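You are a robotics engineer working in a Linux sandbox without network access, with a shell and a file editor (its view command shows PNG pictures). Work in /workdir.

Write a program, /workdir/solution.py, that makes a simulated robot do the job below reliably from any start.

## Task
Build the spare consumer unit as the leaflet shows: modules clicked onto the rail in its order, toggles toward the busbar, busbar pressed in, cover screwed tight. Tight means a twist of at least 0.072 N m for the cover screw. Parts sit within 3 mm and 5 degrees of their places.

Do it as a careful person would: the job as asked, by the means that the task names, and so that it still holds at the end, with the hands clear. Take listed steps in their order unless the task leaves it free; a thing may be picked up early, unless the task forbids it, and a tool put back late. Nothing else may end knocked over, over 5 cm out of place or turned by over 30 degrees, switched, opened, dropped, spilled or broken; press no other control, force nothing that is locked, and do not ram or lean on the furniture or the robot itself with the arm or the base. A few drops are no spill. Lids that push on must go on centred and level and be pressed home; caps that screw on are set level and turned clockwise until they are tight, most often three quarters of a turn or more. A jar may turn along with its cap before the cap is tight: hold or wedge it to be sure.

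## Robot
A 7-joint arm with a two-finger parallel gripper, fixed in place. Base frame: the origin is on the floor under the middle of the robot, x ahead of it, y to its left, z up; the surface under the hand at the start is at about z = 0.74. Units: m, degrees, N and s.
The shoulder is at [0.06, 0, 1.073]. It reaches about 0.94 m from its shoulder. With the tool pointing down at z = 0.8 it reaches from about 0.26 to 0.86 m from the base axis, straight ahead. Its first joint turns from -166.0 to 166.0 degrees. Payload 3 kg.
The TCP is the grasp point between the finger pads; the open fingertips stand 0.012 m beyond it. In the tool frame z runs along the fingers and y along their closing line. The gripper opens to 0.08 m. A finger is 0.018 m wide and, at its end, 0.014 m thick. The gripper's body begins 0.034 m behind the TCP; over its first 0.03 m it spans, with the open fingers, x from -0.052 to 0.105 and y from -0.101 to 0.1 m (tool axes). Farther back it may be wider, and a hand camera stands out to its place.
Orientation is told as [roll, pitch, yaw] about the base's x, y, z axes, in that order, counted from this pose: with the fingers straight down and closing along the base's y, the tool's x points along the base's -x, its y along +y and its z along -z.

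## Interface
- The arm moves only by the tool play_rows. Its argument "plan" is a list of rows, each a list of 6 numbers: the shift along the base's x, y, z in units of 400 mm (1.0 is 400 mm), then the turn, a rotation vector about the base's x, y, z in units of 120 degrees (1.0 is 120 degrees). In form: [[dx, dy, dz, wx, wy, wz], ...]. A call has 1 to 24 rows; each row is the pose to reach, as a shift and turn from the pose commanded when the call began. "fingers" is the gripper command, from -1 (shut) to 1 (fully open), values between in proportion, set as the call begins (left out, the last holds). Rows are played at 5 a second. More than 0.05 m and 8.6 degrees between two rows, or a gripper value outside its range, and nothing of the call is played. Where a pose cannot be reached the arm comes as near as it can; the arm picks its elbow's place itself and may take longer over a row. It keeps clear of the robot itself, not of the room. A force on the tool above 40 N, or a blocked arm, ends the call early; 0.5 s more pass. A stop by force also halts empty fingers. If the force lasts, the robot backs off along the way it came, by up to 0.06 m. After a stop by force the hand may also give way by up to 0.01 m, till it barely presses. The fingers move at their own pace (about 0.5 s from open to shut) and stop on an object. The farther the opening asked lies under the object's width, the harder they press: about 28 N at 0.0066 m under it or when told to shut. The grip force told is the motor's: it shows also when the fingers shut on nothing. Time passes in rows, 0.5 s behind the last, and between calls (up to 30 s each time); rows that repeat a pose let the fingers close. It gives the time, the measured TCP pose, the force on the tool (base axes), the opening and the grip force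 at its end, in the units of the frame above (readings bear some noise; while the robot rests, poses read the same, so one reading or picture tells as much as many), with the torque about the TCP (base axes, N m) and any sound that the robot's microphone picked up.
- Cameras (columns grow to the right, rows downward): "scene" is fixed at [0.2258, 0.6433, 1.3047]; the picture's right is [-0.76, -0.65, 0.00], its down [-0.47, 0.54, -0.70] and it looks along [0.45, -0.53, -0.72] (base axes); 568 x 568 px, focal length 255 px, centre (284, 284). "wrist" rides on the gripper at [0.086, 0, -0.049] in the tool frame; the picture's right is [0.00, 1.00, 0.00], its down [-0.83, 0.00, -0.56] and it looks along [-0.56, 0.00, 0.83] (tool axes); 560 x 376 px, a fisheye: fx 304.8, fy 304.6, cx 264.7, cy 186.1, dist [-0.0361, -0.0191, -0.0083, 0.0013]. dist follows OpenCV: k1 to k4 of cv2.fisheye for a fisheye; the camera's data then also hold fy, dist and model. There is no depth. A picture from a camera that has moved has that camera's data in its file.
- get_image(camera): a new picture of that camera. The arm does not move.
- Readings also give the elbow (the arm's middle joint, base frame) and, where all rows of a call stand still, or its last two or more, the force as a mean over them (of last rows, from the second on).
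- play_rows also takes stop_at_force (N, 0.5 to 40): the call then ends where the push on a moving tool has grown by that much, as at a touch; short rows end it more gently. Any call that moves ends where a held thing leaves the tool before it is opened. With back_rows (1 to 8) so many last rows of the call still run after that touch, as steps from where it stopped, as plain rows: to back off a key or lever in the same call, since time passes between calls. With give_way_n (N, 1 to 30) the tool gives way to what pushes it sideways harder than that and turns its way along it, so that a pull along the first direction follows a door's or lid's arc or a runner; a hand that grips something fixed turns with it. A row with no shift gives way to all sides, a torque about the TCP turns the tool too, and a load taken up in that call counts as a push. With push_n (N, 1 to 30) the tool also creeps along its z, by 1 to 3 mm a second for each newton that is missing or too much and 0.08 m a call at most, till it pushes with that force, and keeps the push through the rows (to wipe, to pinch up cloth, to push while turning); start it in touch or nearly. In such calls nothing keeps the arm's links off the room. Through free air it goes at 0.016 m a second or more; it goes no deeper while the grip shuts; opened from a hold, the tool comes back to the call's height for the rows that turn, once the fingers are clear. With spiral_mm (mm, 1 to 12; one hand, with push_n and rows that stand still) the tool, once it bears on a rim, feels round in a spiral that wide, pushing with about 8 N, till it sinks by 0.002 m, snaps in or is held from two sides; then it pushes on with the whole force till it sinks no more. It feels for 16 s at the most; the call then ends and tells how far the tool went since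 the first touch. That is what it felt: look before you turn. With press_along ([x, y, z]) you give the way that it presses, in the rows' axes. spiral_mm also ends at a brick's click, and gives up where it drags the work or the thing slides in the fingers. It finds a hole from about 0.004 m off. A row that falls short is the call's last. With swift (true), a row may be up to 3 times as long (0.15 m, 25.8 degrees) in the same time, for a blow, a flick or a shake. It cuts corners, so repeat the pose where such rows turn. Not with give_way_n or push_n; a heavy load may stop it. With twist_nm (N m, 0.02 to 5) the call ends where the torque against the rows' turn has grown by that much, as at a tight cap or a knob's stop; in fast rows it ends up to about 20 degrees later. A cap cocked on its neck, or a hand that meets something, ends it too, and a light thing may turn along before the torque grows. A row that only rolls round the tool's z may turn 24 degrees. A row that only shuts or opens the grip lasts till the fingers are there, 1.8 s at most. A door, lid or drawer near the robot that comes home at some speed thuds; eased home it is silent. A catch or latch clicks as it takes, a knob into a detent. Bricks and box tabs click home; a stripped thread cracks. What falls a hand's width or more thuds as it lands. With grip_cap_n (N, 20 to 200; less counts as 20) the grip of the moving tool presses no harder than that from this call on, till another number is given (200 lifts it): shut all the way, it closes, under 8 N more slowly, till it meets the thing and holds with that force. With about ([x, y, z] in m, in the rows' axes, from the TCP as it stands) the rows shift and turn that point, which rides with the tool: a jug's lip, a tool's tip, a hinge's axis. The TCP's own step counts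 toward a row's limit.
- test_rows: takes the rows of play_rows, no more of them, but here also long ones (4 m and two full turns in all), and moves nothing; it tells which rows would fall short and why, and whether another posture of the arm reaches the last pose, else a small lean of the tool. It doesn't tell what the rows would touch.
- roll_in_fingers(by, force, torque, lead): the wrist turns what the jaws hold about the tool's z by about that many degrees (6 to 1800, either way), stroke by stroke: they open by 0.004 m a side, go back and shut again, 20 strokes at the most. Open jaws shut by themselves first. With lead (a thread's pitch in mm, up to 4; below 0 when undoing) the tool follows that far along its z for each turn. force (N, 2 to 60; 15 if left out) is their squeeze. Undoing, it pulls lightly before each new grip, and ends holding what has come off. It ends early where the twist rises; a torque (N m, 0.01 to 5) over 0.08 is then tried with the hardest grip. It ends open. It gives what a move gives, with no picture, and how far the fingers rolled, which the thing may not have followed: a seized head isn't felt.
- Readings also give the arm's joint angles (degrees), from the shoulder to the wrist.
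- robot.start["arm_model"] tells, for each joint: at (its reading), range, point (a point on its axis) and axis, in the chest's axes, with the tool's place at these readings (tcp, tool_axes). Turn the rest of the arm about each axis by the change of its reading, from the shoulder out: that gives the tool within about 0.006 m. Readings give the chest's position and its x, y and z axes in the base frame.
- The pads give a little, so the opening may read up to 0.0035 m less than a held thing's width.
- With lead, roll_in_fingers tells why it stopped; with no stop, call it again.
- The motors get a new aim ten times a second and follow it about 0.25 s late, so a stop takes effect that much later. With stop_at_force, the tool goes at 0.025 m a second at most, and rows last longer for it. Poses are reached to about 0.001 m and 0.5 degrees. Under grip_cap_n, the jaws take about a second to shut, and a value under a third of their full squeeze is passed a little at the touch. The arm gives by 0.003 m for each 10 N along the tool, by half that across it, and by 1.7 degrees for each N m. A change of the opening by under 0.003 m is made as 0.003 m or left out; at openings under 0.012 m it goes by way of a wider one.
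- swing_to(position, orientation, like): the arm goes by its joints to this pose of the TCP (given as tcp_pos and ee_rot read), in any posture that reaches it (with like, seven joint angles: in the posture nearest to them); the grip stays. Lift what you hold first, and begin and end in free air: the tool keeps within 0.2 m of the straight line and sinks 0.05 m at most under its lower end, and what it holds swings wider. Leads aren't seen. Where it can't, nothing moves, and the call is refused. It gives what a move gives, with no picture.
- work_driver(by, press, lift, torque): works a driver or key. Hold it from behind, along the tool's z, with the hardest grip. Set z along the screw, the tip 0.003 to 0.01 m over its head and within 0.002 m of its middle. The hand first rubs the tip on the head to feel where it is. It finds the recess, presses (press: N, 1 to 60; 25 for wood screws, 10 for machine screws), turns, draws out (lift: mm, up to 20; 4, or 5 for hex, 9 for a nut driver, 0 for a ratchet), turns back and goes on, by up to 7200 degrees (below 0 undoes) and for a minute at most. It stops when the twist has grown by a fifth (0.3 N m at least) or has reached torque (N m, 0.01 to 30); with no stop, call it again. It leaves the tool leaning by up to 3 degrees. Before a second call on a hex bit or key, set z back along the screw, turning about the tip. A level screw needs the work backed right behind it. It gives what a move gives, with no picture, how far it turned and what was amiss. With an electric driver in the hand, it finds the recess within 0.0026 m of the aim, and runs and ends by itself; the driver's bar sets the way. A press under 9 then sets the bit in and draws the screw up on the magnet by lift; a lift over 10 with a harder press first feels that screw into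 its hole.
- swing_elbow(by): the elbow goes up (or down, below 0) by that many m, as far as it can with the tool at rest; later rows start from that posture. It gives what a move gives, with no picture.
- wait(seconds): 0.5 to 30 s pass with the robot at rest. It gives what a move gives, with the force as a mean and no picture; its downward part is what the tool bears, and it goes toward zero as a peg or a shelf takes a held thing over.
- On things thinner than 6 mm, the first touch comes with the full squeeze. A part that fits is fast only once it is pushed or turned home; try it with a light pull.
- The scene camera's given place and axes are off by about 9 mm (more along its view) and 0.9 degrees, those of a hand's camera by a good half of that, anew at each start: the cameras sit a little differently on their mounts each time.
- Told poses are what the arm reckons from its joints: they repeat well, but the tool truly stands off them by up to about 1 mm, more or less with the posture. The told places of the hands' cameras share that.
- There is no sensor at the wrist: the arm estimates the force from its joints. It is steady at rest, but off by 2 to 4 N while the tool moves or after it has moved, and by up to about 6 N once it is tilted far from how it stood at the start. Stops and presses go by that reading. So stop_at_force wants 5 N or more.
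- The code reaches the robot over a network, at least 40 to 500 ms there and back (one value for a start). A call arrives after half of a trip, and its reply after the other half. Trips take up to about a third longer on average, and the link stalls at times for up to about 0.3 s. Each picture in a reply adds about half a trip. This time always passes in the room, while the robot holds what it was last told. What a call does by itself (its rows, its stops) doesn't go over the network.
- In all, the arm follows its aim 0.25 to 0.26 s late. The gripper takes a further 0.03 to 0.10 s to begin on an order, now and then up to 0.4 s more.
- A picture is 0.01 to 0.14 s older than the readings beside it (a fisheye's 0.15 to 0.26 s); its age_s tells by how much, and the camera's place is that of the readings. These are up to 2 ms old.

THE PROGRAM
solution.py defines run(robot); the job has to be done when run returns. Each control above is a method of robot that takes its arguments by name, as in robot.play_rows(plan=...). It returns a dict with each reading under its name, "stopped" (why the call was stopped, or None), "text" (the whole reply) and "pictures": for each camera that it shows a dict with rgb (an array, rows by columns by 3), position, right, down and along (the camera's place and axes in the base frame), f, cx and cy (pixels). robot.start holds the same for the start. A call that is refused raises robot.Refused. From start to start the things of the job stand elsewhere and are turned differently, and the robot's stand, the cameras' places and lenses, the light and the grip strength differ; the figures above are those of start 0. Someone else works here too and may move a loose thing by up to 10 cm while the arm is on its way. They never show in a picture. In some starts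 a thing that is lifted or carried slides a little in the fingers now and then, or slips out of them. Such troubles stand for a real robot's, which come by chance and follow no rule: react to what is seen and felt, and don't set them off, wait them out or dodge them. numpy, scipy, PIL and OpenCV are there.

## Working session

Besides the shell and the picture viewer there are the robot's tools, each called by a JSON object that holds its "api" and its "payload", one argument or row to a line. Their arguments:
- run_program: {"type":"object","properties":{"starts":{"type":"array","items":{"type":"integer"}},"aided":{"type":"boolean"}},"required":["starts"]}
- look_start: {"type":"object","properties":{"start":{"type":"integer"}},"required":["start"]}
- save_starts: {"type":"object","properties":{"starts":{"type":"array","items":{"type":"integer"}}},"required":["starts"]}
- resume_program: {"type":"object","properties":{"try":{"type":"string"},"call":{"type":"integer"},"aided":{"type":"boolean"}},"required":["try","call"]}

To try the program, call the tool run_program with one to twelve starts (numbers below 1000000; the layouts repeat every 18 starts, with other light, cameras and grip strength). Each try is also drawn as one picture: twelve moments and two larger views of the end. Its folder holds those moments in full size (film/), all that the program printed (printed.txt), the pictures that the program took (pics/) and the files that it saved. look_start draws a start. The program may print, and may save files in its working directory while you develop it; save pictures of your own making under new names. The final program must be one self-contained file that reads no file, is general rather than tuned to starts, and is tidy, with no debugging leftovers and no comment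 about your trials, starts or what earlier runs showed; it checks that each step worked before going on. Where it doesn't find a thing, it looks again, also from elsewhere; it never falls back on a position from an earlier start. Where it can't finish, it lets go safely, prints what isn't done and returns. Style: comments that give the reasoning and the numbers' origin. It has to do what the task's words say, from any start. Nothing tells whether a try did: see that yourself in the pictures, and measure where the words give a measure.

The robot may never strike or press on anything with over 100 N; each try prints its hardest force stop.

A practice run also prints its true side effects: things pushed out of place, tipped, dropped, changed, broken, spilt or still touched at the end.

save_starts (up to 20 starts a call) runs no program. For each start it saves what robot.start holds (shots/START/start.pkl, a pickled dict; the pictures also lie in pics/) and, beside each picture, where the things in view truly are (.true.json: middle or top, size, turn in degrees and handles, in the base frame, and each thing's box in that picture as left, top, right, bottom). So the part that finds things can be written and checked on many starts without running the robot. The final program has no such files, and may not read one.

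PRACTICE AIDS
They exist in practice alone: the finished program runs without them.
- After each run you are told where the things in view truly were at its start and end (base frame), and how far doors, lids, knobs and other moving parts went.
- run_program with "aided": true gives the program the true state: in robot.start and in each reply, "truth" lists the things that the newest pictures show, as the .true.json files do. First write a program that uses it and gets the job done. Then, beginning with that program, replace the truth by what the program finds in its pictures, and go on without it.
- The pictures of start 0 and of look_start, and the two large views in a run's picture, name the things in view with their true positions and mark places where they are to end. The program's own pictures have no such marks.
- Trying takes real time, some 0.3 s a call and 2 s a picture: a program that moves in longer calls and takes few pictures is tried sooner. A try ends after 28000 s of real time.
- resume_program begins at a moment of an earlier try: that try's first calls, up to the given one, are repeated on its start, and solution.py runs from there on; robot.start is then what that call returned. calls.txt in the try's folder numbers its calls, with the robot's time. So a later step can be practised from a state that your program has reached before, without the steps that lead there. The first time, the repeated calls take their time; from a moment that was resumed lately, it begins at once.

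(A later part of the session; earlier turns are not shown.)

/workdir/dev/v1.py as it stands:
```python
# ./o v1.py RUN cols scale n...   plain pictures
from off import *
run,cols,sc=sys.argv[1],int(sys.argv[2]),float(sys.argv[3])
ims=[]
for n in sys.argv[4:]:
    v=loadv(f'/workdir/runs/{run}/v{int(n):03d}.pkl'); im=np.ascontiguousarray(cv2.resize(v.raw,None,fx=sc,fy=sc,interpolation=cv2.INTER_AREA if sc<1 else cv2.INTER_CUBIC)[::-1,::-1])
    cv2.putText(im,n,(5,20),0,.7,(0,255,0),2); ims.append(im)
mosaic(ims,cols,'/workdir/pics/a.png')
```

View /workdir/pics/a.png

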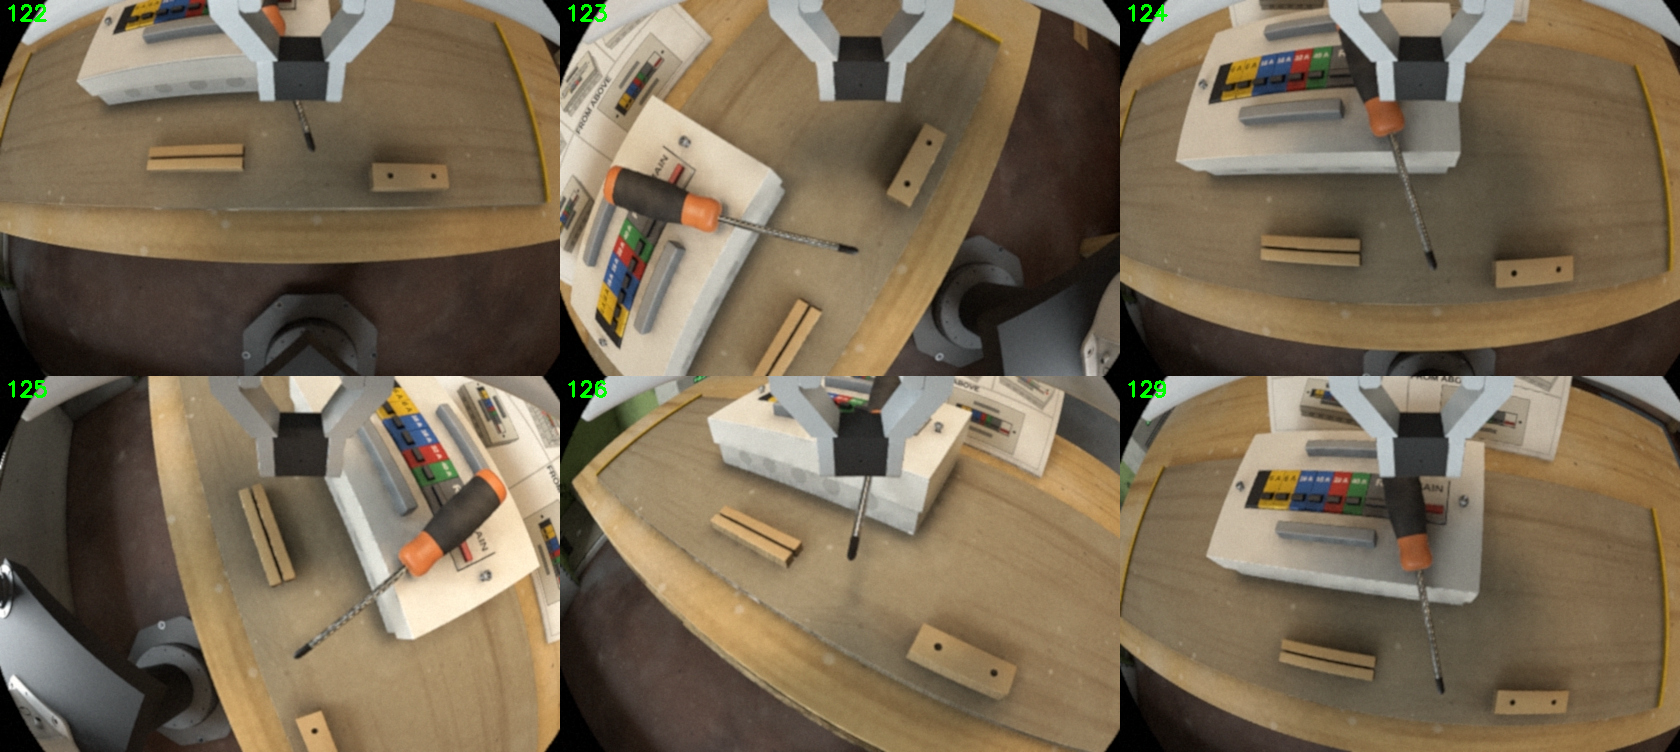

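```bash
cd /workdir && cat src/d_find.py
```

```text
# ---------------------------------------------------------------------------- finding things

def blobs(mask, smallest):
    count, labels, stats, _ = cv2.connectedComponentsWithStats(np.uint8(mask))
    return [np.argwhere(labels == k)[:, ::-1] for k in range(1, count) if stats[k, 4] >= smallest]


def find_base(view):
    """The unit's base in one picture, or None. Its green and its blue terminal strip lie
    108 mm apart, which makes a guess of each such pair; the edges then decide."""
    board_top = 0.74 - BENCH  # the task gives the bench's height roughly
    spots = {paint: [view.on_level(b, board_top + 0.014).mean(0) for b in blobs(view.paints[paint] > 127, 25)]
             for paint in ("green", "blue")}
    best, best_share = None, 0.45
    for green, blue in itertools.product(spots["green"], spots["blue"]):
        if abs(np.linalg.norm(green - blue) - 0.108) > 0.025:
            continue
        for skew in (0, -5, 5):
            base = Thing("base", BASE, pose((*(green + blue)[:2] / 2, board_top))
                         @ turn(Z, bearing(green - blue) - 90 + skew) @ shift(x=-0.056))
            slide(base, [view], (), grid(0.021, 0.0015))
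            share = fit([base], [view], reaches=(5, 4, 3, 2, 1.5), give=LEVEL)
            if share > best_share and view.sees(carry(base.pose, BASE.edges)).mean() > 0.6:
                best, best_share = base, share
    return best


def colour_match(thing, views, others):
    """How well the pictures show the thing's paints. Each paint counts alike, so that a
    small toggle of the wrong colour spoils the match."""
    found = {}
    for view in views:
        points, paints = view.faces(thing, others)
        for paint in set(paints) & set(view.paints):
            pixels = view.project(points[paints == paint])
            found.setdefault(paint, []).extend(view.paint(paint, pixels))
    means = [np.mean(values) for values in found.values()]
    return float(np.exp(np.log(np.add(means, 0.01)).mean())) if means else 0.0


def best_views(thing, views, others, count):
    """The views that show the most of the thing, from nearest."""
    def worth(view):
        seen = view.sees(carry(thing.pose, thing.shape.skin[::5]), others).mean()
        return seen ** 2 / np.linalg.norm(view.pose[:3, 3] - thing.middle) ** 2
    return sorted(views, key=worth, reverse=True)[:count]


def lowered(shape, rotation):
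    """The shape, turned so, as it rests on level ground with its middle over the origin."""
    x, y, _ = carry(rotation, shape.middle)
    return shift(-x, -y, -carry(rotation, shape.edges)[:, 2].min()) @ rotation


def ground_under(point, frame):
    """The height of the board or of the bench at a point, in the board frame."""
    local = carry(inverse(frame), point)
    return np.where((local[..., :2] > BOARD.low[:2]).all(-1) & (local[..., :2] < BOARD.high[:2]).all(-1), 0.0, BENCH)


def level_cells(area, cell):
    return np.stack(np.meshgrid(np.arange(*area[:2], cell), np.arange(*area[2:], cell), [0.0], indexing="ij"), -1)[:, :, 0]


class Plan:
    """The pictures thrown onto level planes over a part of the board frame. On the plane
    of a thing's top face all of them agree about its paint; elsewhere they smear."""

    def __init__(self, views, frame, area, cell, hiders=()):
        self.views, self.frame, self.cell, self.hiders = views, frame, cell, hiders
        self.cells = level_cells(area, cell)
        self.cells[..., 2] = ground_under(carry(frame, self.cells), frame)
        self.sights = {}

    def level(self, paint, height):
        if height not in self.sights:
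            points = carry(self.frame, self.cells.reshape(-1, 3) + height * Z)
            self.sights[height] = []
            for view in self.views:
                steepness = unit(view.pose[:3, 3] - points)[:, 2]
                seen = np.flatnonzero(view.sees(points, self.hiders))
                self.sights[height].append((view, np.int32(seen), np.float32(view.project(points[seen])),
                                            np.float16(steepness[seen] ** 4)))
        total, weights = np.zeros((2, self.cells[..., 0].size), np.float32)
        for view, seen, pixels, weight in self.sights[height]:
            total[seen] += weight * view.paint(paint, pixels)
            weights[seen] += weight
        return (total / (weights + 0.05)).reshape(self.cells.shape[:2])

    def guesses(self, shape, rest, taken, count):
        """The likeliest poses for a shape that rests so: where its top faces are filled
        with their paints and the rim around them is not."""
        spots = grid(shape.radius + 3 * self.cell, self.cell)
        size = int(np.sqrt(len(spots)))
        eye = Z * 20.0  # far enough for the rays to be parallel
        rays = unit(spots - eye)
        depth = shape.depth(carry(inverse(rest), eye), rays @ rest[:3, :3])
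        tops = eye + rays * (np.minimum(depth, 21)[:, None] + 0.05 * MM)
        paints = shape.paint_at(carry(inverse(rest), tops))
        heights = np.round(tops[:, 2] / (4 * self.cell)) * 4 * self.cell
        layers = []
        for paint, height in sorted(set(zip(paints, heights))):
            face = np.float32((paints == paint) & (heights == height)).reshape(size, size)
            if paint in self.views[0].paints and face.sum() > 3:
                rim = cv2.dilate(face, np.ones((5, 5))) * (paints != paint).reshape(size, size)
                layers.append(((face / face.sum() - 0.7 * rim / max(rim.sum(), 1)), np.sqrt(face.sum()),
                               self.level(paint, height)))
        yaws = np.arange(0, 360, 10)
        merit = np.zeros((len(yaws), *self.cells.shape[:2]), np.float32)
        for k, yaw in enumerate(yaws):
            spin = cv2.getRotationMatrix2D((size // 2, size // 2), float(yaw), 1)
            for kernel, weight, level in layers:
                merit[k] += weight * cv2.filter2D(level, -1, cv2.warpAffine(kernel, spin, (size, size)),
                                                  borderType=cv2.BORDER_CONSTANT)
        merit /= sum(weight for _, weight, _ in layers)
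        merit[:, taken] = -1
        found = []
        for _ in range(count):
            k, i, j = np.unravel_index(merit.argmax(), merit.shape)
            found.append((merit[k, i, j], self.frame @ pose(self.cells[i, j]) @ turn(Z, yaws[k]) @ rest))
            near = np.linalg.norm(self.cells - self.cells[i, j], axis=2) < 0.6 * shape.radius
            merit[(np.abs(wrap(yaws - yaws[k])) <= 40)[:, None, None] & near] = -1
        return found


def soak(thing, views, others):
    """Moves a thing until its faces lie within the patches of their paints. That is
    coarser than fitting edges, but draws it in from much further off."""
    probes = np.diag([0.0005] * 3 + [0.01] * 3)
    for _ in range(2):
        parts = []
        for view in views:
            points, paints = view.faces(thing, others)
            parts += [(view, view.distances(paint), carry(inverse(thing.pose), points[paints == paint][::3]))
                      for paint in set(paints) & set(view.paints)]
        if not parts:
            return

        def misses(step):
            where = nudged(thing.pose, step, thing.middle)
            return np.concatenate([v.sample(far, v.project(carry(where, p))) for v, far, p in parts])

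        for _ in range(6):
            miss = misses(np.zeros(6))
            slope = np.stack([misses(p) - misses(-p) for p in probes], 1) / 2
            weighted = slope.T / (1 + miss / 3)
            step = np.linalg.solve(weighted @ slope + 0.05 * np.eye(6), -weighted @ miss)
            thing.pose = nudged(thing.pose, 1.5 * probes @ step, thing.middle)


def measure(thing, views, others, frame):
    """Fits a thing that is about in place. It is taken to lie flat on the ground unless
    another pose fits clearly better. Gives a merit: 0.3 to 0.8 for a true fit."""
    views = best_views(thing, views, others, 5)
    reaches = (6, 4, 3, 2, 1.5)
    if thing.shape.round:
        thing.pose = unrolled(thing.pose)
    local = inverse(frame) @ thing.pose
    spot = pose((*carry(local, thing.shape.middle)[:2], ground_under(thing.middle, frame)))

    def weigh(trial, give):
        share = fit([trial], views, others, reaches, give)
        points = carry(trial.pose, trial.shape.skin)
        sunk = carry(inverse(frame), points)[:, 2] - ground_under(points, frame) < -3 * MM
        return share * colour_match(trial, views, others) * (sunk.mean() < 0.02)

    merit = weigh(thing, FREE if len(views) > 1 else RESTING)  # one view doesn't tell the distance
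    for rotation in thing.shape.rests:
        spin = local[:3, :3] @ rotation[:3, :3].T
        if spin[2, 2] > 0.94:
            flat = thing.placed(frame @ spot @ turn(Z, bearing(spin[:, 0])) @ lowered(thing.shape, rotation))
            flat_merit = weigh(flat, RESTING)
            points = carry(flat.pose, flat.shape.skin)
            nothing_to_lean_on = np.ptp(ground_under(points, frame)) == 0 and all(
                o.distance(points[points[:, 2] > points[:, 2].min() + 2 * MM]).min() > 1.5 * MM
                for o in others if np.linalg.norm(o.middle - flat.middle) < o.shape.radius + flat.shape.radius)
            if flat_merit > (0.6 if nothing_to_lean_on else 0.9) * merit:
                thing.pose, merit = flat.pose, flat_merit
    return merit


def overlap(thing, others):
    """Whether a thing would reach more than about 3 mm into any of the others."""
    def enters(a, b):
        core = a.shape.skin[::3] - 2 * MM * a.shape.normals[::3]
        return b.distance(carry(a.pose, core)).min() < -1.5 * MM

    return any(np.linalg.norm(o.middle - thing.middle) < o.shape.radius + thing.shape.radius
               and (enters(thing, o) or enters(o, thing)) for o in others)


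def rolled_fits(thing, views, others, frame):
    """(merit, pose) of fits that begin with the thing rolled about its length, as it may lean."""
    length = thing.pose[:3, np.argmax(thing.shape.high - thing.shape.low)]
    for roll in np.radians(range(0, 360, 45)):
        trial = thing.placed(nudged(thing.pose, np.r_[0, 0, 0, roll * length], thing.middle))
        soak(trial, best_views(trial, views, others, 5), others)
        yield measure(trial, views, others, frame) * (not overlap(trial, others)), trial.pose


def find(thing, plan, others):
    """The best fit of a thing among a plan's guesses: (merit, pose)."""
    taken = Relief(others, plan.frame).under(plan.cells) > 20 * MM
    guesses = [g for rotation in thing.shape.rests
               for g in plan.guesses(thing.shape, lowered(thing.shape, rotation), taken, 8)]
    guesses = [thing.placed(where) for _, where in sorted(guesses, key=lambda g: -g[0])]
    raised = [o for o in others if o.shape is not BOARD]
    guesses = list(itertools.islice((g for g in guesses if not overlap(g, raised)), 6))
    fits = [(0.0, None)]
    for guess in guesses:
        trial = guess.placed(guess.pose)
        slide(trial, best_views(trial, plan.views, others, 4), others, grid(0.008, 0.001))
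        fits.append((measure(trial, plan.views, others, plan.frame) * (not overlap(trial, others)), trial.pose))
    if max(merit for merit, _ in fits) < 0.4:
        fits += [found for guess in guesses[:3] for found in rolled_fits(guess, plan.views, others, plan.frame)]
    return max(fits, key=lambda f: f[0])


class Block:
    """The pictures thrown into a block of cells round a spot on the ground, for a shape that
    may lie any way up on other things, within two of its radii of that spot."""

    SIDE, LEVELS, SPARE = 85, 13, 8  # cells across; levels for the shape's middle, and below and above them

    def __init__(self, shape, views, others, spot):
        self.shape, self.size = shape, shape.radius / 15 * np.array([1, 1, 2])  # heights are the least distinct
        cells = np.indices((self.SIDE, self.SIDE, self.LEVELS + 2 * self.SPARE)).reshape(3, -1, order="F").T
        points = spot + (cells - (self.SIDE // 2, self.SIDE // 2, self.SPARE + 1)) * self.size
        self.middles = points[self.SPARE * self.SIDE ** 2:-self.SPARE * self.SIDE ** 2]
        self.paints = {paint: np.zeros(len(points), np.float32) for paint in sorted(views[0].paints) if paint in shape.paints}
        # For each cell a matrix M; t M t tells how well an edge of direction t shows there.
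        self.lines = np.zeros((3, 3, len(points)), np.float32)
        for view in views:
            pixels, share = view.project(points), view.sees(points, others) / len(views)
            u, v = unit(np.stack([view.project(points + MM * e) - pixels for e in np.eye(3)], 2)).transpose(1, 2, 0)
            edges = cv2.GaussianBlur(view.fresh_edges(others), (0, 0), 0.9 * self.size[0] / MM)
            cos, sin = view.sample(edges, pixels).T * share
            self.lines += cos * (v * v[:, None] - u * u[:, None]) - 2 * sin * u * v[:, None]
            for paint, field in self.paints.items():
                field += view.paint(paint, pixels) * share

    def guess(self, rotation):
        """(merit, pose) where the shape, turned so, gathers the most of edges and of its paints."""
        shape, count = self.shape, len(self.middles)
        eye = shape.middle + 4 * shape.radius * rotation[2]

        def gather(field, marks, most):
            marks = marks[::1 + len(marks) // most]
            marks = marks[shape.depth(eye, unit(marks - eye)) > np.linalg.norm(marks - eye, axis=1) - 0.4 * MM]
            cells = np.round((marks - shape.middle) @ rotation.T / self.size) + (0, 0, self.SPARE)
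            starts = np.int32(cells @ (1, self.SIDE, self.SIDE ** 2))
            return sum((field[start:start + count] for start in starts), np.zeros(count, np.float32)), len(starts)

        edges, tangents = shape.outline(eye)
        totals, counts = zip(*(gather(np.float32(np.outer(t, t).ravel()) @ self.lines.reshape(9, -1), edges[along],
                                      1 + int(150 * along.mean())) for t, along in zip(rotation.T, np.abs(tangents.T) > 0.7)))
        merit = 0.03 + sum(totals) / sum(counts)
        for paint, field in self.paints.items():
            total, marks = gather(field, shape.skin[shape.skin_paints == paint], 29)
            merit *= ((total + 0.3) / (marks + 1)) ** (1 / len(self.paints))
        return merit.max(), pose(self.middles[merit.argmax()], rotation) @ pose(-shape.middle)


def find_tumbled(thing, views, others, frame, spot):
    """The best fit, however it lies, of a thing that has fallen near a spot: (merit, pose)."""
    block, fits = Block(thing.shape, views, others, spot), []
    rotations = Rotation.from_quat(np.random.default_rng(0).normal(size=(3000, 4)))  # some 15 degrees apart
    for _, where in sorted(map(block.guess, rotations.as_matrix()), key=lambda guess: -guess[0])[:50]:
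        trial = thing.placed(where)
        fit([trial], views, others, thing.shape.radius * np.array([200, 160, 130, 100]))
        fits.append((measure(trial, views, others, frame) * (not overlap(trial, others)), trial.pose))
    return max(fits, key=lambda f: f[0])


def find_leaflet(views, others, frame):
    """The leaflet leans back on its stand behind the board; the hand has to keep off it."""
    best = (0.0, None)
    views = best_views(Thing("leaflet", LEAFLET, frame @ shift(x=0.15) @ LEAFLET.rests[0]), views, others, 4)
    shifts = grid(1, 1 / 15, 0.04 * frame[:3, 0], 0.045 * frame[:3, 1])
    for yaw, y in itertools.product(range(-8, 9, 4), (-0.09, 0, 0.09)):
        leaflet = Thing("leaflet", LEAFLET, frame @ shift(0.145, y, BENCH) @ turn(Z, yaw) @ LEAFLET.rests[0])
        slide(leaflet, views, others, shifts)
        share = fit([leaflet], views, others, (10, 6, 4, 2, 1.5), RESTING)
        best = max(best, (share * colour_match(leaflet, views, others), leaflet.pose), key=lambda f: f[0])
    return best


def find_specks(views, things, ground, area):
    """Spots where a screw may lie, the likeliest first: small hollows in the pictures' tone."""
    cells = level_cells(area, 1.5 * MM)
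    cells[..., 2] = ground.under(cells) + 4 * MM
    points, on_cover = carry(ground.frame, cells), cells[..., 2] > COVER_TOP
    total, weights = np.zeros((2, *cells.shape[:2]), np.float32)
    for view in views:
        seen = view.sees(points.reshape(-1, 3), things).reshape(total.shape)
        seen, pixels = cv2.erode(np.uint8(seen), disc(3)) > 0, view.project(points)
        tone = np.where(on_cover, *(view.sample(view.tone(on_white), pixels) for on_white in (True, False)))
        tone = cv2.GaussianBlur(tone, (0, 0), 0.8)
        filled = cv2.dilate(np.where(seen, tone, np.float32(-9)), disc(11))
        filled = cv2.erode(np.where(seen, filled, np.float32(9)), disc(11))
        toward = view.pose[:3, 3] - points
        weight = seen * (0.25 * toward[..., 2] / (toward ** 2).sum(-1)) ** 2
        total += weight * np.sqrt(view.paint("steel", pixels) * np.clip((filled - tone) / 0.2, 0, 1))
        weights += weight
    merit = cv2.GaussianBlur((total / (weights + 0.15)) ** 2, (0, 0), 1.5)
    specks = []
    while merit.max() > 0.25 and len(specks) < 8:
        specks.append(points[np.unravel_index(merit.argmax(), merit.shape)])
        merit[np.linalg.norm(points - specks[-1], axis=2) < 0.015] = 0
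    return specks


class Patch:
    """What stands out from the ground in one picture, round a point where a screw may lie."""

    SIZE = 120  # pixels

    def __init__(self, view, point, grounds, others, on_white):
        self.view, self.corner = view, np.round(view.project(point)) - self.SIZE // 2
        pixels = np.stack(np.meshgrid(*[np.arange(self.SIZE)] * 2), -1) + self.corner
        eye, rays = view.pose[:3, 3], view.rays(pixels).reshape(-1, 3)
        to_bench = (grounds[0].pose[2, 3] + BENCH - eye[2]) / np.minimum(rays[:, 2], -0.05)
        ranges = np.minimum.reduce([to_bench] + [ground.depth(eye, rays) for ground in grounds])
        bare = view.sees(eye + rays * (ranges[:, None] - MM), others).reshape(self.SIZE, -1)
        self.ranges, self.bare = np.float32(ranges).reshape(bare.shape), cv2.erode(np.uint8(bare), disc(5)) > 0
        # Bare: the ground shows there. Open: that ground isn't a step in front of the point.
        self.open = self.bare & (self.ranges > np.linalg.norm(point - eye) - 4 * MM)
        self.useful = self.open[48:72, 48:72].mean() > 0.4
        tone = view.sample(view.tone(on_white), pixels)
        hollow = cv2.morphologyEx(tone, cv2.MORPH_CLOSE, disc(31)) - tone
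        if on_white:  # a head may be as bright as the cover, but not as smooth
            rough = cv2.morphologyEx(tone, cv2.MORPH_GRADIENT, disc(3))
            hollow = np.maximum(hollow, cv2.erode(cv2.morphologyEx(2 * rough, cv2.MORPH_CLOSE, disc(9)), disc(3)))
        self.marks = np.clip((hollow - 0.03) / 0.15, 0, 1) * self.bare

    def silhouette(self, points, behind=np.inf):
        """The screw with its rings at these points, where it is nearer than what is behind it,
        as blurred as the picture is."""
        rings = points.reshape(4, -1, 3)
        shank = np.linspace(rings[2], rings[3], 5)
        pieces = np.array([rings[:2]] + [shank[k:k + 2] for k in range(4)]).reshape(5, -1, 3)
        ranges = np.linalg.norm(pieces - self.view.pose[:3, 3], axis=2).min(1)
        corners = np.int32((3 * (self.view.project(pieces) - self.corner) + 1) * 16)
        fine, near = np.zeros((3 * self.SIZE,) * 2, np.uint8), np.zeros((self.SIZE,) * 2, np.float32)
        for k in np.argsort(-ranges):
            hull = cv2.convexHull(corners[k])
            cv2.fillConvexPoly(fine, hull, 255, shift=4)
            cv2.fillConvexPoly(near, hull // 3, float(ranges[k]), shift=4)
        shown = cv2.resize(fine, near.shape, interpolation=cv2.INTER_AREA) * (cv2.dilate(near, disc(3)) < behind)
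        return cv2.GaussianBlur(shown / np.float32(255), (0, 0), 1.2)

    def match(self, points):
        """The correlation of that silhouette with the picture."""
        shown = self.silhouette(points, self.ranges)
        near = (cv2.dilate(np.uint8(shown > 0.01), disc(5)) > 0) & self.bare
        a, b = (m[near] - m[near].mean() for m in (shown, self.marks)) if near.any() else np.zeros((2, 1))
        return a @ b / np.sqrt((a @ a) * (b @ b + 0.02 * len(b)) + 1e-9)

    def support(self, points, shifts):
        """How much of the silhouette, and how little of its rim, is marked after each shift."""
        inside = self.silhouette(points)
        kernel = (inside - 0.5 * (cv2.dilate(inside, disc(7)) - inside))[20:-20, 20:-20]
        return self.view.sample(cv2.filter2D(self.marks - np.float32(0.35) * self.open, -1, kernel), shifts)


class CloseUps:
    """A few pictures from near of a point where a screw may lie. A screw's edges are lost
    among its glints, so its silhouette is matched to what stands out from the ground."""

    def __init__(self, point, grounds, others):
        self.grounds, self.others, self.patches, self.frame = grounds, others, [], grounds[0].pose
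        self.relief = Relief(grounds, self.frame)
        level = self.relief.under(carry(inverse(self.frame), point))
        self.point, self.on_cover = np.r_[point[:2], max(point[2], self.frame[2, 3] + level + 3 * MM)], level > COVER_TOP

    def add(self, view):
        """Takes a view in if it shows the point; tells whether it does."""
        patch = Patch(view, self.point, self.grounds, self.others, self.on_cover)
        self.patches += [patch] * bool(patch.useful)
        return patch.useful

    def merit(self, where, first=0):
        """The mean match, less for a screw that would float or be sunk by over 1 mm outside a hole."""
        points, off = carry(where, SCREW_RINGS), 0
        if (self.on_cover or where[2, 2] > 0.999) and any(
                np.linalg.norm(np.cross(hole - where[:3, 3], where[:3, 2])) < 4 * MM for hole in self.relief.holes):
            points[:, 2] = np.maximum(points[:, 2], self.frame[2, 3] + self.relief.under(carry(inverse(self.frame), points)))
        else:
            off = min(points[:, 2].min() - self.frame[2, 3] - BENCH, *(g.distance(points).min() for g in self.grounds))
        return float(np.mean([patch.match(points) for patch in self.patches[first:]])) - 0.03 * max(0, abs(off) / MM - 1)

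    def guess(self, rotations, heights):
        """The best of the rotations, with the screw's middle near the point at one of the heights."""
        spots = (self.point * (1, 1, 0) + grid(0.013, 0.0007) + np.outer(heights, Z)[:, None]).reshape(-1, 3)
        shifts = [patch.view.project(spots) - patch.corner for patch in self.patches]
        best = (-np.inf, None)
        for rotation in rotations:
            centred = rotation @ pose(-SCREW.middle)
            points = carry(centred, SCREW_RINGS) + self.point
            total = sum(patch.support(points, pixels) for patch, pixels in zip(self.patches, shifts))
            best = max(best, (total.max(), pose(spots[total.argmax()]) @ centred), key=lambda b: b[0])
        return best[1]

    def polish(self, where, free, first=0):
        """Moves a pose in those of its six ways that are free: (merit, pose)."""
        ways = np.diag([MM] * 3 + [0.1] * 3)[list(free)]

        def moved(x):
            return nudged(where, x @ ways, carry(where, SCREW.middle))

        result = minimize(lambda x: -self.merit(moved(x), first), np.zeros(len(ways)), method="Nelder-Mead",
                          options=dict(initial_simplex=np.eye(len(ways) + 1, len(ways), -1), xatol=0.05, fatol=0.002))
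        return -result.fun, moved(result.x)

    def screw(self):
        """(merit, pose) of a screw that lies flat, stands on its head, leans on a step, or stands
        or leans in a hole. A true one has a merit over 0.7. Its x axis is level."""
        levels = self.frame[2, 3] + np.unique(self.relief.under(carry(inverse(self.frame), self.point) + grid(0.014, 0.002)))
        yaws = [turn(Z, yaw) for yaw in range(0, 360, 12)]
        lying = carry(lowered(SCREW, SCREW.rests[0]), SCREW.middle)[2]
        fits = [self.polish(self.guess([yaw @ SCREW.rests[0] for yaw in yaws], levels + lying), (0, 1, 5))]
        # The rarer poses have to match clearly better.
        rare = [self.polish(self.guess([turn(X, 180)], levels - SCREW.middle[2]), (0, 1))]
        for tilts in ((20, 40, 60), (105, 125, 150)) if len(levels) > 1 else ():  # head up, tip up
            leaning = [yaw @ turn(X, tilt) for yaw in yaws[::2] for tilt in tilts]
            rare.append(self.polish(self.guess(leaning, levels[0] + np.arange(4, 16, 1.5) * MM), range(6)))
        for hole in self.relief.holes:
            if np.linalg.norm(hole - self.point) < 0.025:
                # In the block it hangs by its head. In the cover it may stand at any depth.
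                for height in (8.5, 14) if self.on_cover else (4,):
                    fits.append(self.polish(pose(hole + height * MM * Z, self.frame[:3, :3]), range(2 + self.on_cover)))
                if self.on_cover:
                    leaning = [pose(hole) @ yaw @ turn(X, tilt) @ shift(z=0.014) for yaw in yaws for tilt in (15, 30, 45)]
                    rare.append(self.polish(max(leaning, key=self.merit), range(6)))
        merit, where = max(fits + [(merit - 0.04, where) for merit, where in rare], key=lambda f: f[0])
        return merit, unrolled(where) if where[2, 2] < 0.99 else where
```

```bash
cd /workdir && grep -n -i "screwdriver\|TROUBLE" runs/040_start39/log.txt | cut -c1-220 | tail -40
```

```text
152:[612s v75] mount_module TROUBLE stopped in row 8: the held thing left the tool; the commanded pose is now the measured one
153:[612s v75] mount_next TROUBLE stopped in row 8: the held thing left the tool; the commanded pose is now the measured one
365:[1375s v151] move screwdriver (-114.6,-294.9,11.8) up[-0.0, 1.0, 0.05] yaw179.5 (-113.9,-219.1,16.7) y89 p30 -> (-169.8,-69.7,61.8) up[-0.0, 0.84, 0.54] yaw180.0 (-169.8,-6.4,103.9) y90 p0 w32 cost 1.4 FINAL
366:[1382s v152]   measure screwdriver 2 0.39 (-114.6,-294.9,11.8) up[-0.0, 1.0, 0.05] yaw179.8
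374:[1408s v152] move TROUBLE stopped in row 7: the held thing left the tool; the commanded pose is now the measured one
375:[1408s v152] travel TROUBLE stopped in row 7: the held thing left the tool; the commanded pose is now the measured one
376:[1408s v152] gauge TROUBLE stopped in row 7: the held thing left the tool; the commanded pose is now the measured one
377:[1408s v152] tighten TROUBLE stopped in row 7: the held thing left the tool; the commanded pose is now the measured one
378:[1430s v157] find screwdriver 0.04 (-179.4,-113.1,94.8) up[0.01, 0.64, 0.77] yaw-70.2
379:[1430s v157] tumbled screwdriver 0.47 (-75.8,-69.5,79.8) up[-0.0, 0.87, 0.49] yaw115.1
386:[1480s v160] move screwdriver (-75.6,-69.5,79.8) up[0.0, 0.87, 0.49] yaw115.2 (-16.1,-41.4,117.8) y25 p4 -> (-169.8,-69.7,61.8) up[-0.0, 0.84, 0.54] yaw180.0 (-169.8,-6.4,103.9) y90 p0 w32 cost 0.0 FINAL
387:[1484s v161]   measure screwdriver 2 0.6 (-74.4,-69.2,78.1) up[-0.0, 0.85, 0.52] yaw115.3
440:[1700s v164] tighten TROUBLE the driver doesn't find the screw's recess
451:[1759s v167]   measure screwdriver 1 0.14 (-113.9,-292.3,11.8) up[0.0, 1.0, 0.05] yaw177.5
452:[1759s v167] gone ['screwdriver']
453:[1776s v172] find screwdriver 0.4 (-115.0,-301.8,11.8) up[0.0, 1.0, 0.05] yaw177.5
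454:[1776s v172] tumbled screwdriver 0.4 (-115.0,-301.8,11.8) up[0.0, 1.0, 0.05] yaw177.5
455:[1809s v173] move screwdriver (-115.0,-301.8,11.8) up[0.0, 1.0, 0.05] yaw177.5 (-111.7,-226.0,16.7) y88 p30 -> (-169.8,-69.7,61.8) up[-0.0, 0.84, 0.54] yaw180.0 (-169.8,-6.4,103.9) y90 p0 w32 cost 3.4 FINAL
456:[1816s v174]   measure screwdriver 2 0.35 (-114.6,-301.5,11.8) up[-0.0, 1.0, 0.05] yaw177.7
656:[2323s v180] feel TROUBLE the screwdriver is not in the fingers
657:[2323s v180] land TROUBLE the screwdriver is not in the fingers
658:[2323s v180] tighten TROUBLE the screwdriver is not in the fingers
659:[2350s v185] find screwdriver 0.38 (130.0,-100.1,-0.2) up[0.0, 1.0, 0.05] yaw177.9
660:[2350s v185] tumbled screwdriver 0.38 (130.0,-100.1,-0.2) up[0.0, 1.0, 0.05] yaw177.9
667:[2404s v188] next_move TROUBLE there is no way to take the screwdriver
668:[2404s v188] take TROUBLE there is no way to take the screwdriver
675:[2431s v191] next_move TROUBLE there is no way to take the screwdriver
676:[2431s v191] take TROUBLE there is no way to take the screwdriver
683:[2458s v194] next_move TROUBLE there is no way to take the screwdriver
684:[2458s v194] take TROUBLE there is no way to take the screwdriver
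691:[2486s v197] next_move TROUBLE there is no way to take the screwdriver
692:[2486s v197] take TROUBLE there is no way to take the screwdriver
699:[2512s v200] next_move TROUBLE there is no way to take the screwdriver
700:[2512s v200] take TROUBLE there is no way to take the screwdriver
707:[2540s v203] next_move TROUBLE there is no way to take the screwdriver
708:[2540s v203] take TROUBLE there is no way to take the screwdriver
715:[2566s v206] next_move TROUBLE there is no way to take the screwdriver
716:[2566s v206] take TROUBLE there is no way to take the screwdriver
741:    raise Trouble(f"there is no way to take the {part.name}")
742:<run_path>.Trouble: there is no way to take the screwdriver
```

```bash
cd /workdir && W=190 ./lg 040_start39 1375 1830 "sighting" | grep -v "roll 8 " | head -90; W=190 ./lg 040_start39 2200 2410 "sighting" | grep -v "roll 8 "
```

```text
[1375s v151] move screwdriver (-114.6,-294.9,11.8) up[-0.0, 1.0, 0.05] yaw179.5 (-113.9,-219.1,16.7) y89 p30 -> (-169.8,-69.7,61.8) up[-0.0, 0.84, 0.54] yaw180.0 (-169.8,-6.4,103.9) y90 p0 w
[1382s v152]   measure screwdriver 2 0.39 (-114.6,-294.9,11.8) up[-0.0, 1.0, 0.05] yaw179.8
[1386s v152]   feel False (-114.1,-218.7,17.2) y90 p30 F [-0.4  2.1  3.8]
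[1389s v152]   lowered (-114.6,-294.9,11.8) up[-0.0, 1.0, 0.05] yaw179.8 (-114.4,-218.1,16.4) y90 p30
[1392s v152] take True w 0.0328
[1398s v152]   feel False (-168.9,-155.6,5.9) up[-0.0, 0.84, 0.55] yaw-180.0 F [-0.9  0.3  1.7]
[1404s v152] DONE driver pivot 0.0316 (-169.9,-166.8,184.6) y90 p-1
[1406s v152] DONE driver take 0.0316 (-169.7,-157.2,234.9) y90 p-0
[1408s v152]     ! stopped in row 7: the held thing left the tool; the commanded pose is now the measured one F [-1.6  0.3  0.3] w 0.0 q [23.3, -16.1, -8.5, 147.8, -2.9, 48.7, -103.0]
[1408s v152] move TROUBLE stopped in row 7: the held thing left the tool; the commanded pose is now the measured one
[1408s v152] travel TROUBLE stopped in row 7: the held thing left the tool; the commanded pose is now the measured one
[1408s v152] gauge TROUBLE stopped in row 7: the held thing left the tool; the commanded pose is now the measured one
[1408s v152] tighten TROUBLE stopped in row 7: the held thing left the tool; the commanded pose is now the measured one
[1430s v157] find screwdriver 0.04 (-179.4,-113.1,94.8) up[0.01, 0.64, 0.77] yaw-70.2
[1430s v157] tumbled screwdriver 0.47 (-75.8,-69.5,79.8) up[-0.0, 0.87, 0.49] yaw115.1
[1430s v157] freed
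[1460s v158]   screw 1 0.93 (-2.3,112.9,88.6) yaw0.0
[1465s v159]   screw 2 0.85 (0.4,113.2,70.7) yaw0.0
[1474s v159]   feel True (-0.8,113.0,93.1) y90 p-0 F [0.5 0.9 2.5]
[1474s v159]   touch 0.3
[1476s v159] DONE set_screw screw catches 10
[1480s v160] move screwdriver (-75.6,-69.5,79.8) up[0.0, 0.87, 0.49] yaw115.2 (-16.1,-41.4,117.8) y25 p4 -> (-169.8,-69.7,61.8) up[-0.0, 0.84, 0.54] yaw180.0 (-169.8,-6.4,103.9) y90 p0 w32 c
[1484s v161]   measure screwdriver 2 0.6 (-74.4,-69.2,78.1) up[-0.0, 0.85, 0.52] yaw115.3
[1488s v161]   feel False (-15.9,-41.6,118.3) y25 p1 F [-0.2 -0.2  1.6]
[1491s v161]   lowered (-74.4,-69.2,78.1) up[-0.0, 0.85, 0.52] yaw115.3 (-16.3,-41.9,117.9) y25 p1
[1494s v161] take True w 0.0328
[1500s v161]   feel False (-169.1,-155.4,5.3) up[-0.0, 0.84, 0.55] yaw-179.9 F [-1.3  1.5  1.1]
[1507s v161] DONE driver pivot 0.0316 (-169.3,-167.3,184.0) y90 p-0
[1508s v161] DONE driver take 0.0316 (-169.5,-157.3,234.4) y90 p0
[1520s v161]   feel True (-43.2,104.4,71.4) yaw31.9 F [-1.4  1.9  1.4]
[1521s v162]   tip 0.3 [ -1.2  -0.9 177.4]
[1521s v162]   align (0.0,-0.2,0.0) yaw0.2
[1529s v162]   feel True (-0.5,113.2,78.8) up[-0.01, 0.01, 1.0] yaw30.3 F [0.  0.2 2.9]
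[1529s v162]   land True expected 5.7 is 6.8 []
[1535s v162]     roll 270 None h 5.3 T 0.18 F 5.2 w 0.0316 q7 86.7 lag -0.2
[1546s v162]   feel True (-0.7,112.8,82.2) up[-0.01, 0.0, 1.0] yaw30.1 F [ 0.1 -1.9  0.6]
[1546s v162]   land False expected 5.3 is 10.21 []
[1555s v162]   feel True (-41.6,104.8,75.9) yaw31.6 F [-0.2  0.3  2.8]
[1556s v163]   tip 0.28 [ -1.2  -0.9 181.3]
[1556s v163]   align (-0.1,-0.0,0.0) yaw0.1
[1564s v163]   feel True (-0.6,112.7,78.2) up[-0.01, -0.0, 1.0] yaw30.3 F [1.5 0.5 1.7]
[1564s v163]   land True expected 5.3 is 6.21 [0. 0.]
[1570s v163]     roll 270 None h 4.82 T 0.08 F 6.0 w 0.0314 q7 87.5 lag -0.3
[1582s v163]   feel True (-0.0,113.5,77.8) yaw29.9 F [-0.7  2.5  3. ]
[1582s v163]   land True expected 4.82 is 5.8 []
[1588s v163]     roll 270 None h 5.2 T 0.24 F 4.1 w 0.0314 q7 87.3 lag 0.2
[1600s v163]   feel True (-0.2,113.6,77.5) up[-0.01, 0.0, 1.0] yaw30.2 F [-1.9  1.3  1.6]
[1600s v163]   land True expected 5.2 is 5.51 []
[1607s v163]     roll 270 None h 3.81 T 0.16 F 5.2 w 0.0314 q7 87.3 lag -0.1
[1618s v163]   feel True (0.0,113.5,76.9) yaw30.2 F [ 1.3 -0.8  1.6]
[1618s v163]   land True expected 3.81 is 4.9 []
[1625s v163]     roll 270 None h 3.41 T 0.12 F 4.7 w 0.0314 q7 87.6 lag -0.2
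[1636s v163]   feel True (-0.0,113.4,79.2) up[-0.01, -0.0, 1.0] yaw30.3 F [-2.  -0.1  1.3]
[1636s v163]   land False expected 3.41 is 7.2 []
[1645s v163]   feel True (-41.1,105.3,74.7) yaw31.8 F [-1.  -0.7  1.3]
[1646s v164]   tip 0.31 [ -0.9  -1.2 184. ]
[1646s v164]   align (0.1,-0.0,0.0) yaw0.2
[1653s v164]   feel True (0.6,113.2,78.9) yaw30.5 F [-0.8  0.   1.5]
[1653s v164]   land False expected 3.41 is 6.9 [0. 0.]
[1658s v164]   feel True (-1.6,112.9,81.0) yaw30.0 F [0.1 0.5 1.5]
[1658s v164]   land False expected 3.41 is 9.0 [-1.7  0. ]
[1663s v164]   feel True (-0.3,112.6,78.8) up[0.0, 0.01, 1.0] yaw30.0 F [-1.3  1.9  1.7]
[1663s v164]   land False expected 3.41 is 6.84 [ 0.  -1.7]
[1668s v164]   feel True (-0.1,113.0,78.8) up[-0.01, -0.01, 1.0] yaw30.5 F [ 0.1 -0.5  1.4]
[1668s v164]   land False expected 3.41 is 6.81 [0.  1.7]
[1673s v164]   feel True (0.4,113.1,78.8) up[-0.01, 0.01, 1.0] yaw30.1 F [-0.6 -0.1  2.6]
[1673s v164]   land False expected 3.41 is 6.83 [1.7 0. ]
[1682s v164]   feel True (-0.8,112.3,77.7) yaw30.4 F [-0.5 -0.5  1.2]
[1682s v164]   land False expected 3.41 is 5.7 [-1.7 -1.7]
[1687s v164]   feel True (-3.3,113.9,80.9) up[-0.01, 0.0, 1.0] yaw30.4 F [-1.3  0.9  1.9]
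[1687s v164]   land False expected 3.41 is 8.92 [-1.7  1.7]
[1692s v164]   feel True (1.8,111.3,80.9) yaw29.9 F [-0.5 -0.1  1.7]
[1692s v164]   land False expected 3.41 is 8.9 [ 1.7 -1.7]
[1700s v164]   feel True (1.7,114.2,77.8) yaw30.3 F [-0.4 -0.3  3.5]
[1700s v164]   land False expected 3.41 is 5.8 [1.7 1.7]
[1700s v164] tighten TROUBLE the driver doesn't find the screw's recess
[1719s v164]   feel True (-114.6,-397.8,1.9) up[0.5, 0.0, 0.87] yaw-90.3 F [1.1 0.6 0.3]
[1725s v164] DONE driver pivot 0.0314 (-114.6,-214.7,22.6) y90 p31
[1728s v164]   feel True (-114.4,-398.1,1.1) up[0.99, -0.0, 0.12] yaw-0.3 F [1.6 2.2 2.3]
[1731s v164] DONE driver put_back 0.0444 (-115.0,-215.3,72.0) y90 p30
[1734s v164] freed
[1738s v165]   screw 1 0.93 (-1.9,112.9,84.9) yaw0.0
[1743s v166]   screw 2 0.89 (0.5,113.3,69.5) yaw0.0
[1752s v166]   feel True (-0.1,112.5,90.8) y90 p-0 F [-1.7 -0.9  2.2]
[1752s v166]   touch -2.0
[1753s v166] DONE set_screw screw catches 10
[1759s v167]   measure screwdriver 1 0.14 (-113.9,-292.3,11.8) up[0.0, 1.0, 0.05] yaw177.5
[1759s v167] gone ['screwdriver']
[1776s v172] find screwdriver 0.4 (-115.0,-301.8,11.8) up[0.0, 1.0, 0.05] yaw177.5
[1776s v172] tumbled screwdriver 0.4 (-115.0,-301.8,11.8) up[0.0, 1.0, 0.05] yaw177.5
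[2206s v178]     roll 270 None h 3.2 T 0.05 F 3.7 w 0.0312 q7 90.8 lag -0.4
[2217s v178]   feel True (0.6,-112.3,76.5) up[-0.01, 0.01, 1.0] yaw9.3 F [-0.6  1.5  1.7]
[2217s v178]   land True expected 3.2 is 4.5 []
[2224s v178]     roll 270 None h 3.12 T -0.05 F 5.8 w 0.0312 q7 90.6 lag -0.2
[2235s v178]   feel True (1.0,-113.4,78.0) up[-0.01, -0.01, 1.0] yaw9.0 F [-1.8  0.4  0.8]
[2235s v178]   land False expected 3.12 is 6.0 []
[2244s v178]   feel True (-41.7,-103.4,71.8) up[-0.01, 0.01, 1.0] yaw11.0 F [-1.5 -0.1  2.9]
[2245s v179]   tip 0.21 [ -3.3   0.  186.2]
[2245s v179]   align (-0.5,-0.2,-0.0) yaw0.2
[2253s v179]   feel True (0.4,-112.4,76.2) up[-0.01, 0.0, 1.0] yaw9.1 F [-1.  -0.7  1.9]
[2253s v179]   land True expected 3.12 is 4.18 [0. 0.]
[2259s v179]     roll 270 None h 2.6 T 0.11 F 5.8 w 0.0312 q7 90.5 lag -0.2
[2271s v179]   feel True (0.4,-112.5,75.8) up[-0.01, 0.0, 1.0] yaw9.0 F [-2.7  0.3  3.2]
[2271s v179]   land True expected 2.6 is 3.79 []
[2278s v179]     roll 270 None h 2.19 T 0.09 F 3.6 w 0.0312 q7 90.3 lag -0.0
[2289s v179]   feel True (-0.6,-113.6,80.2) up[-0.02, -0.01, 1.0] yaw9.4 F [0.7 0.2 2.7]
[2289s v179]   land False expected 2.19 is 8.2 []
[2297s v179]   feel True (-41.0,-105.5,75.4) up[-0.01, -0.0, 1.0] yaw10.9 F [-2.6  1.1  2.4]
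[2298s v180]   tip 0.18 [ -3.   -2.7 189.5]
[2298s v180]   align (-0.2,-0.2,-0.0) yaw0.2
[2306s v180]   feel True (-0.0,-112.8,75.5) up[-0.01, 0.0, 1.0] yaw9.5 F [-0.6 -0.8  1.2]
[2306s v180]   land True expected 2.19 is 3.52 [0. 0.]
[2312s v180]     roll 270 None h 1.92 T 0.1 F 4.2 w 0.0312 q7 90.6 lag -0.6
[2323s v180] feel TROUBLE the screwdriver is not in the fingers
[2323s v180] land TROUBLE the screwdriver is not in the fingers
[2323s v180] tighten TROUBLE the screwdriver is not in the fingers
[2350s v185] find screwdriver 0.38 (130.0,-100.1,-0.2) up[0.0, 1.0, 0.05] yaw177.9
[2350s v185] tumbled screwdriver 0.38 (130.0,-100.1,-0.2) up[0.0, 1.0, 0.05] yaw177.9
[2350s v185] freed
[2383s v186]   screw 1 0.91 (-1.3,-112.6,78.0) yaw0.0
[2388s v187]   screw 2 0.89 (-0.1,-112.7,68.7) yaw0.0
[2398s v187]   feel True (0.3,-113.4,89.3) y90 p-0 F [-1.3  0.5  1.8]
[2398s v187]   touch -3.5
[2399s v187] DONE set_screw screw catches 10
[2404s v188] next_move TROUBLE there is no way to take the screwdriver
[2404s v188] take TROUBLE there is no way to take the screwdriver
[2408s v188] freed
[2410s v189]   screw 1 0.94 (-1.5,-112.2,82.3) yaw0.0
```

```bash
cd /workdir && ./o v1.py 040_start39 3 1 160 162 163 164 181 188
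```

```text
(no output)
```

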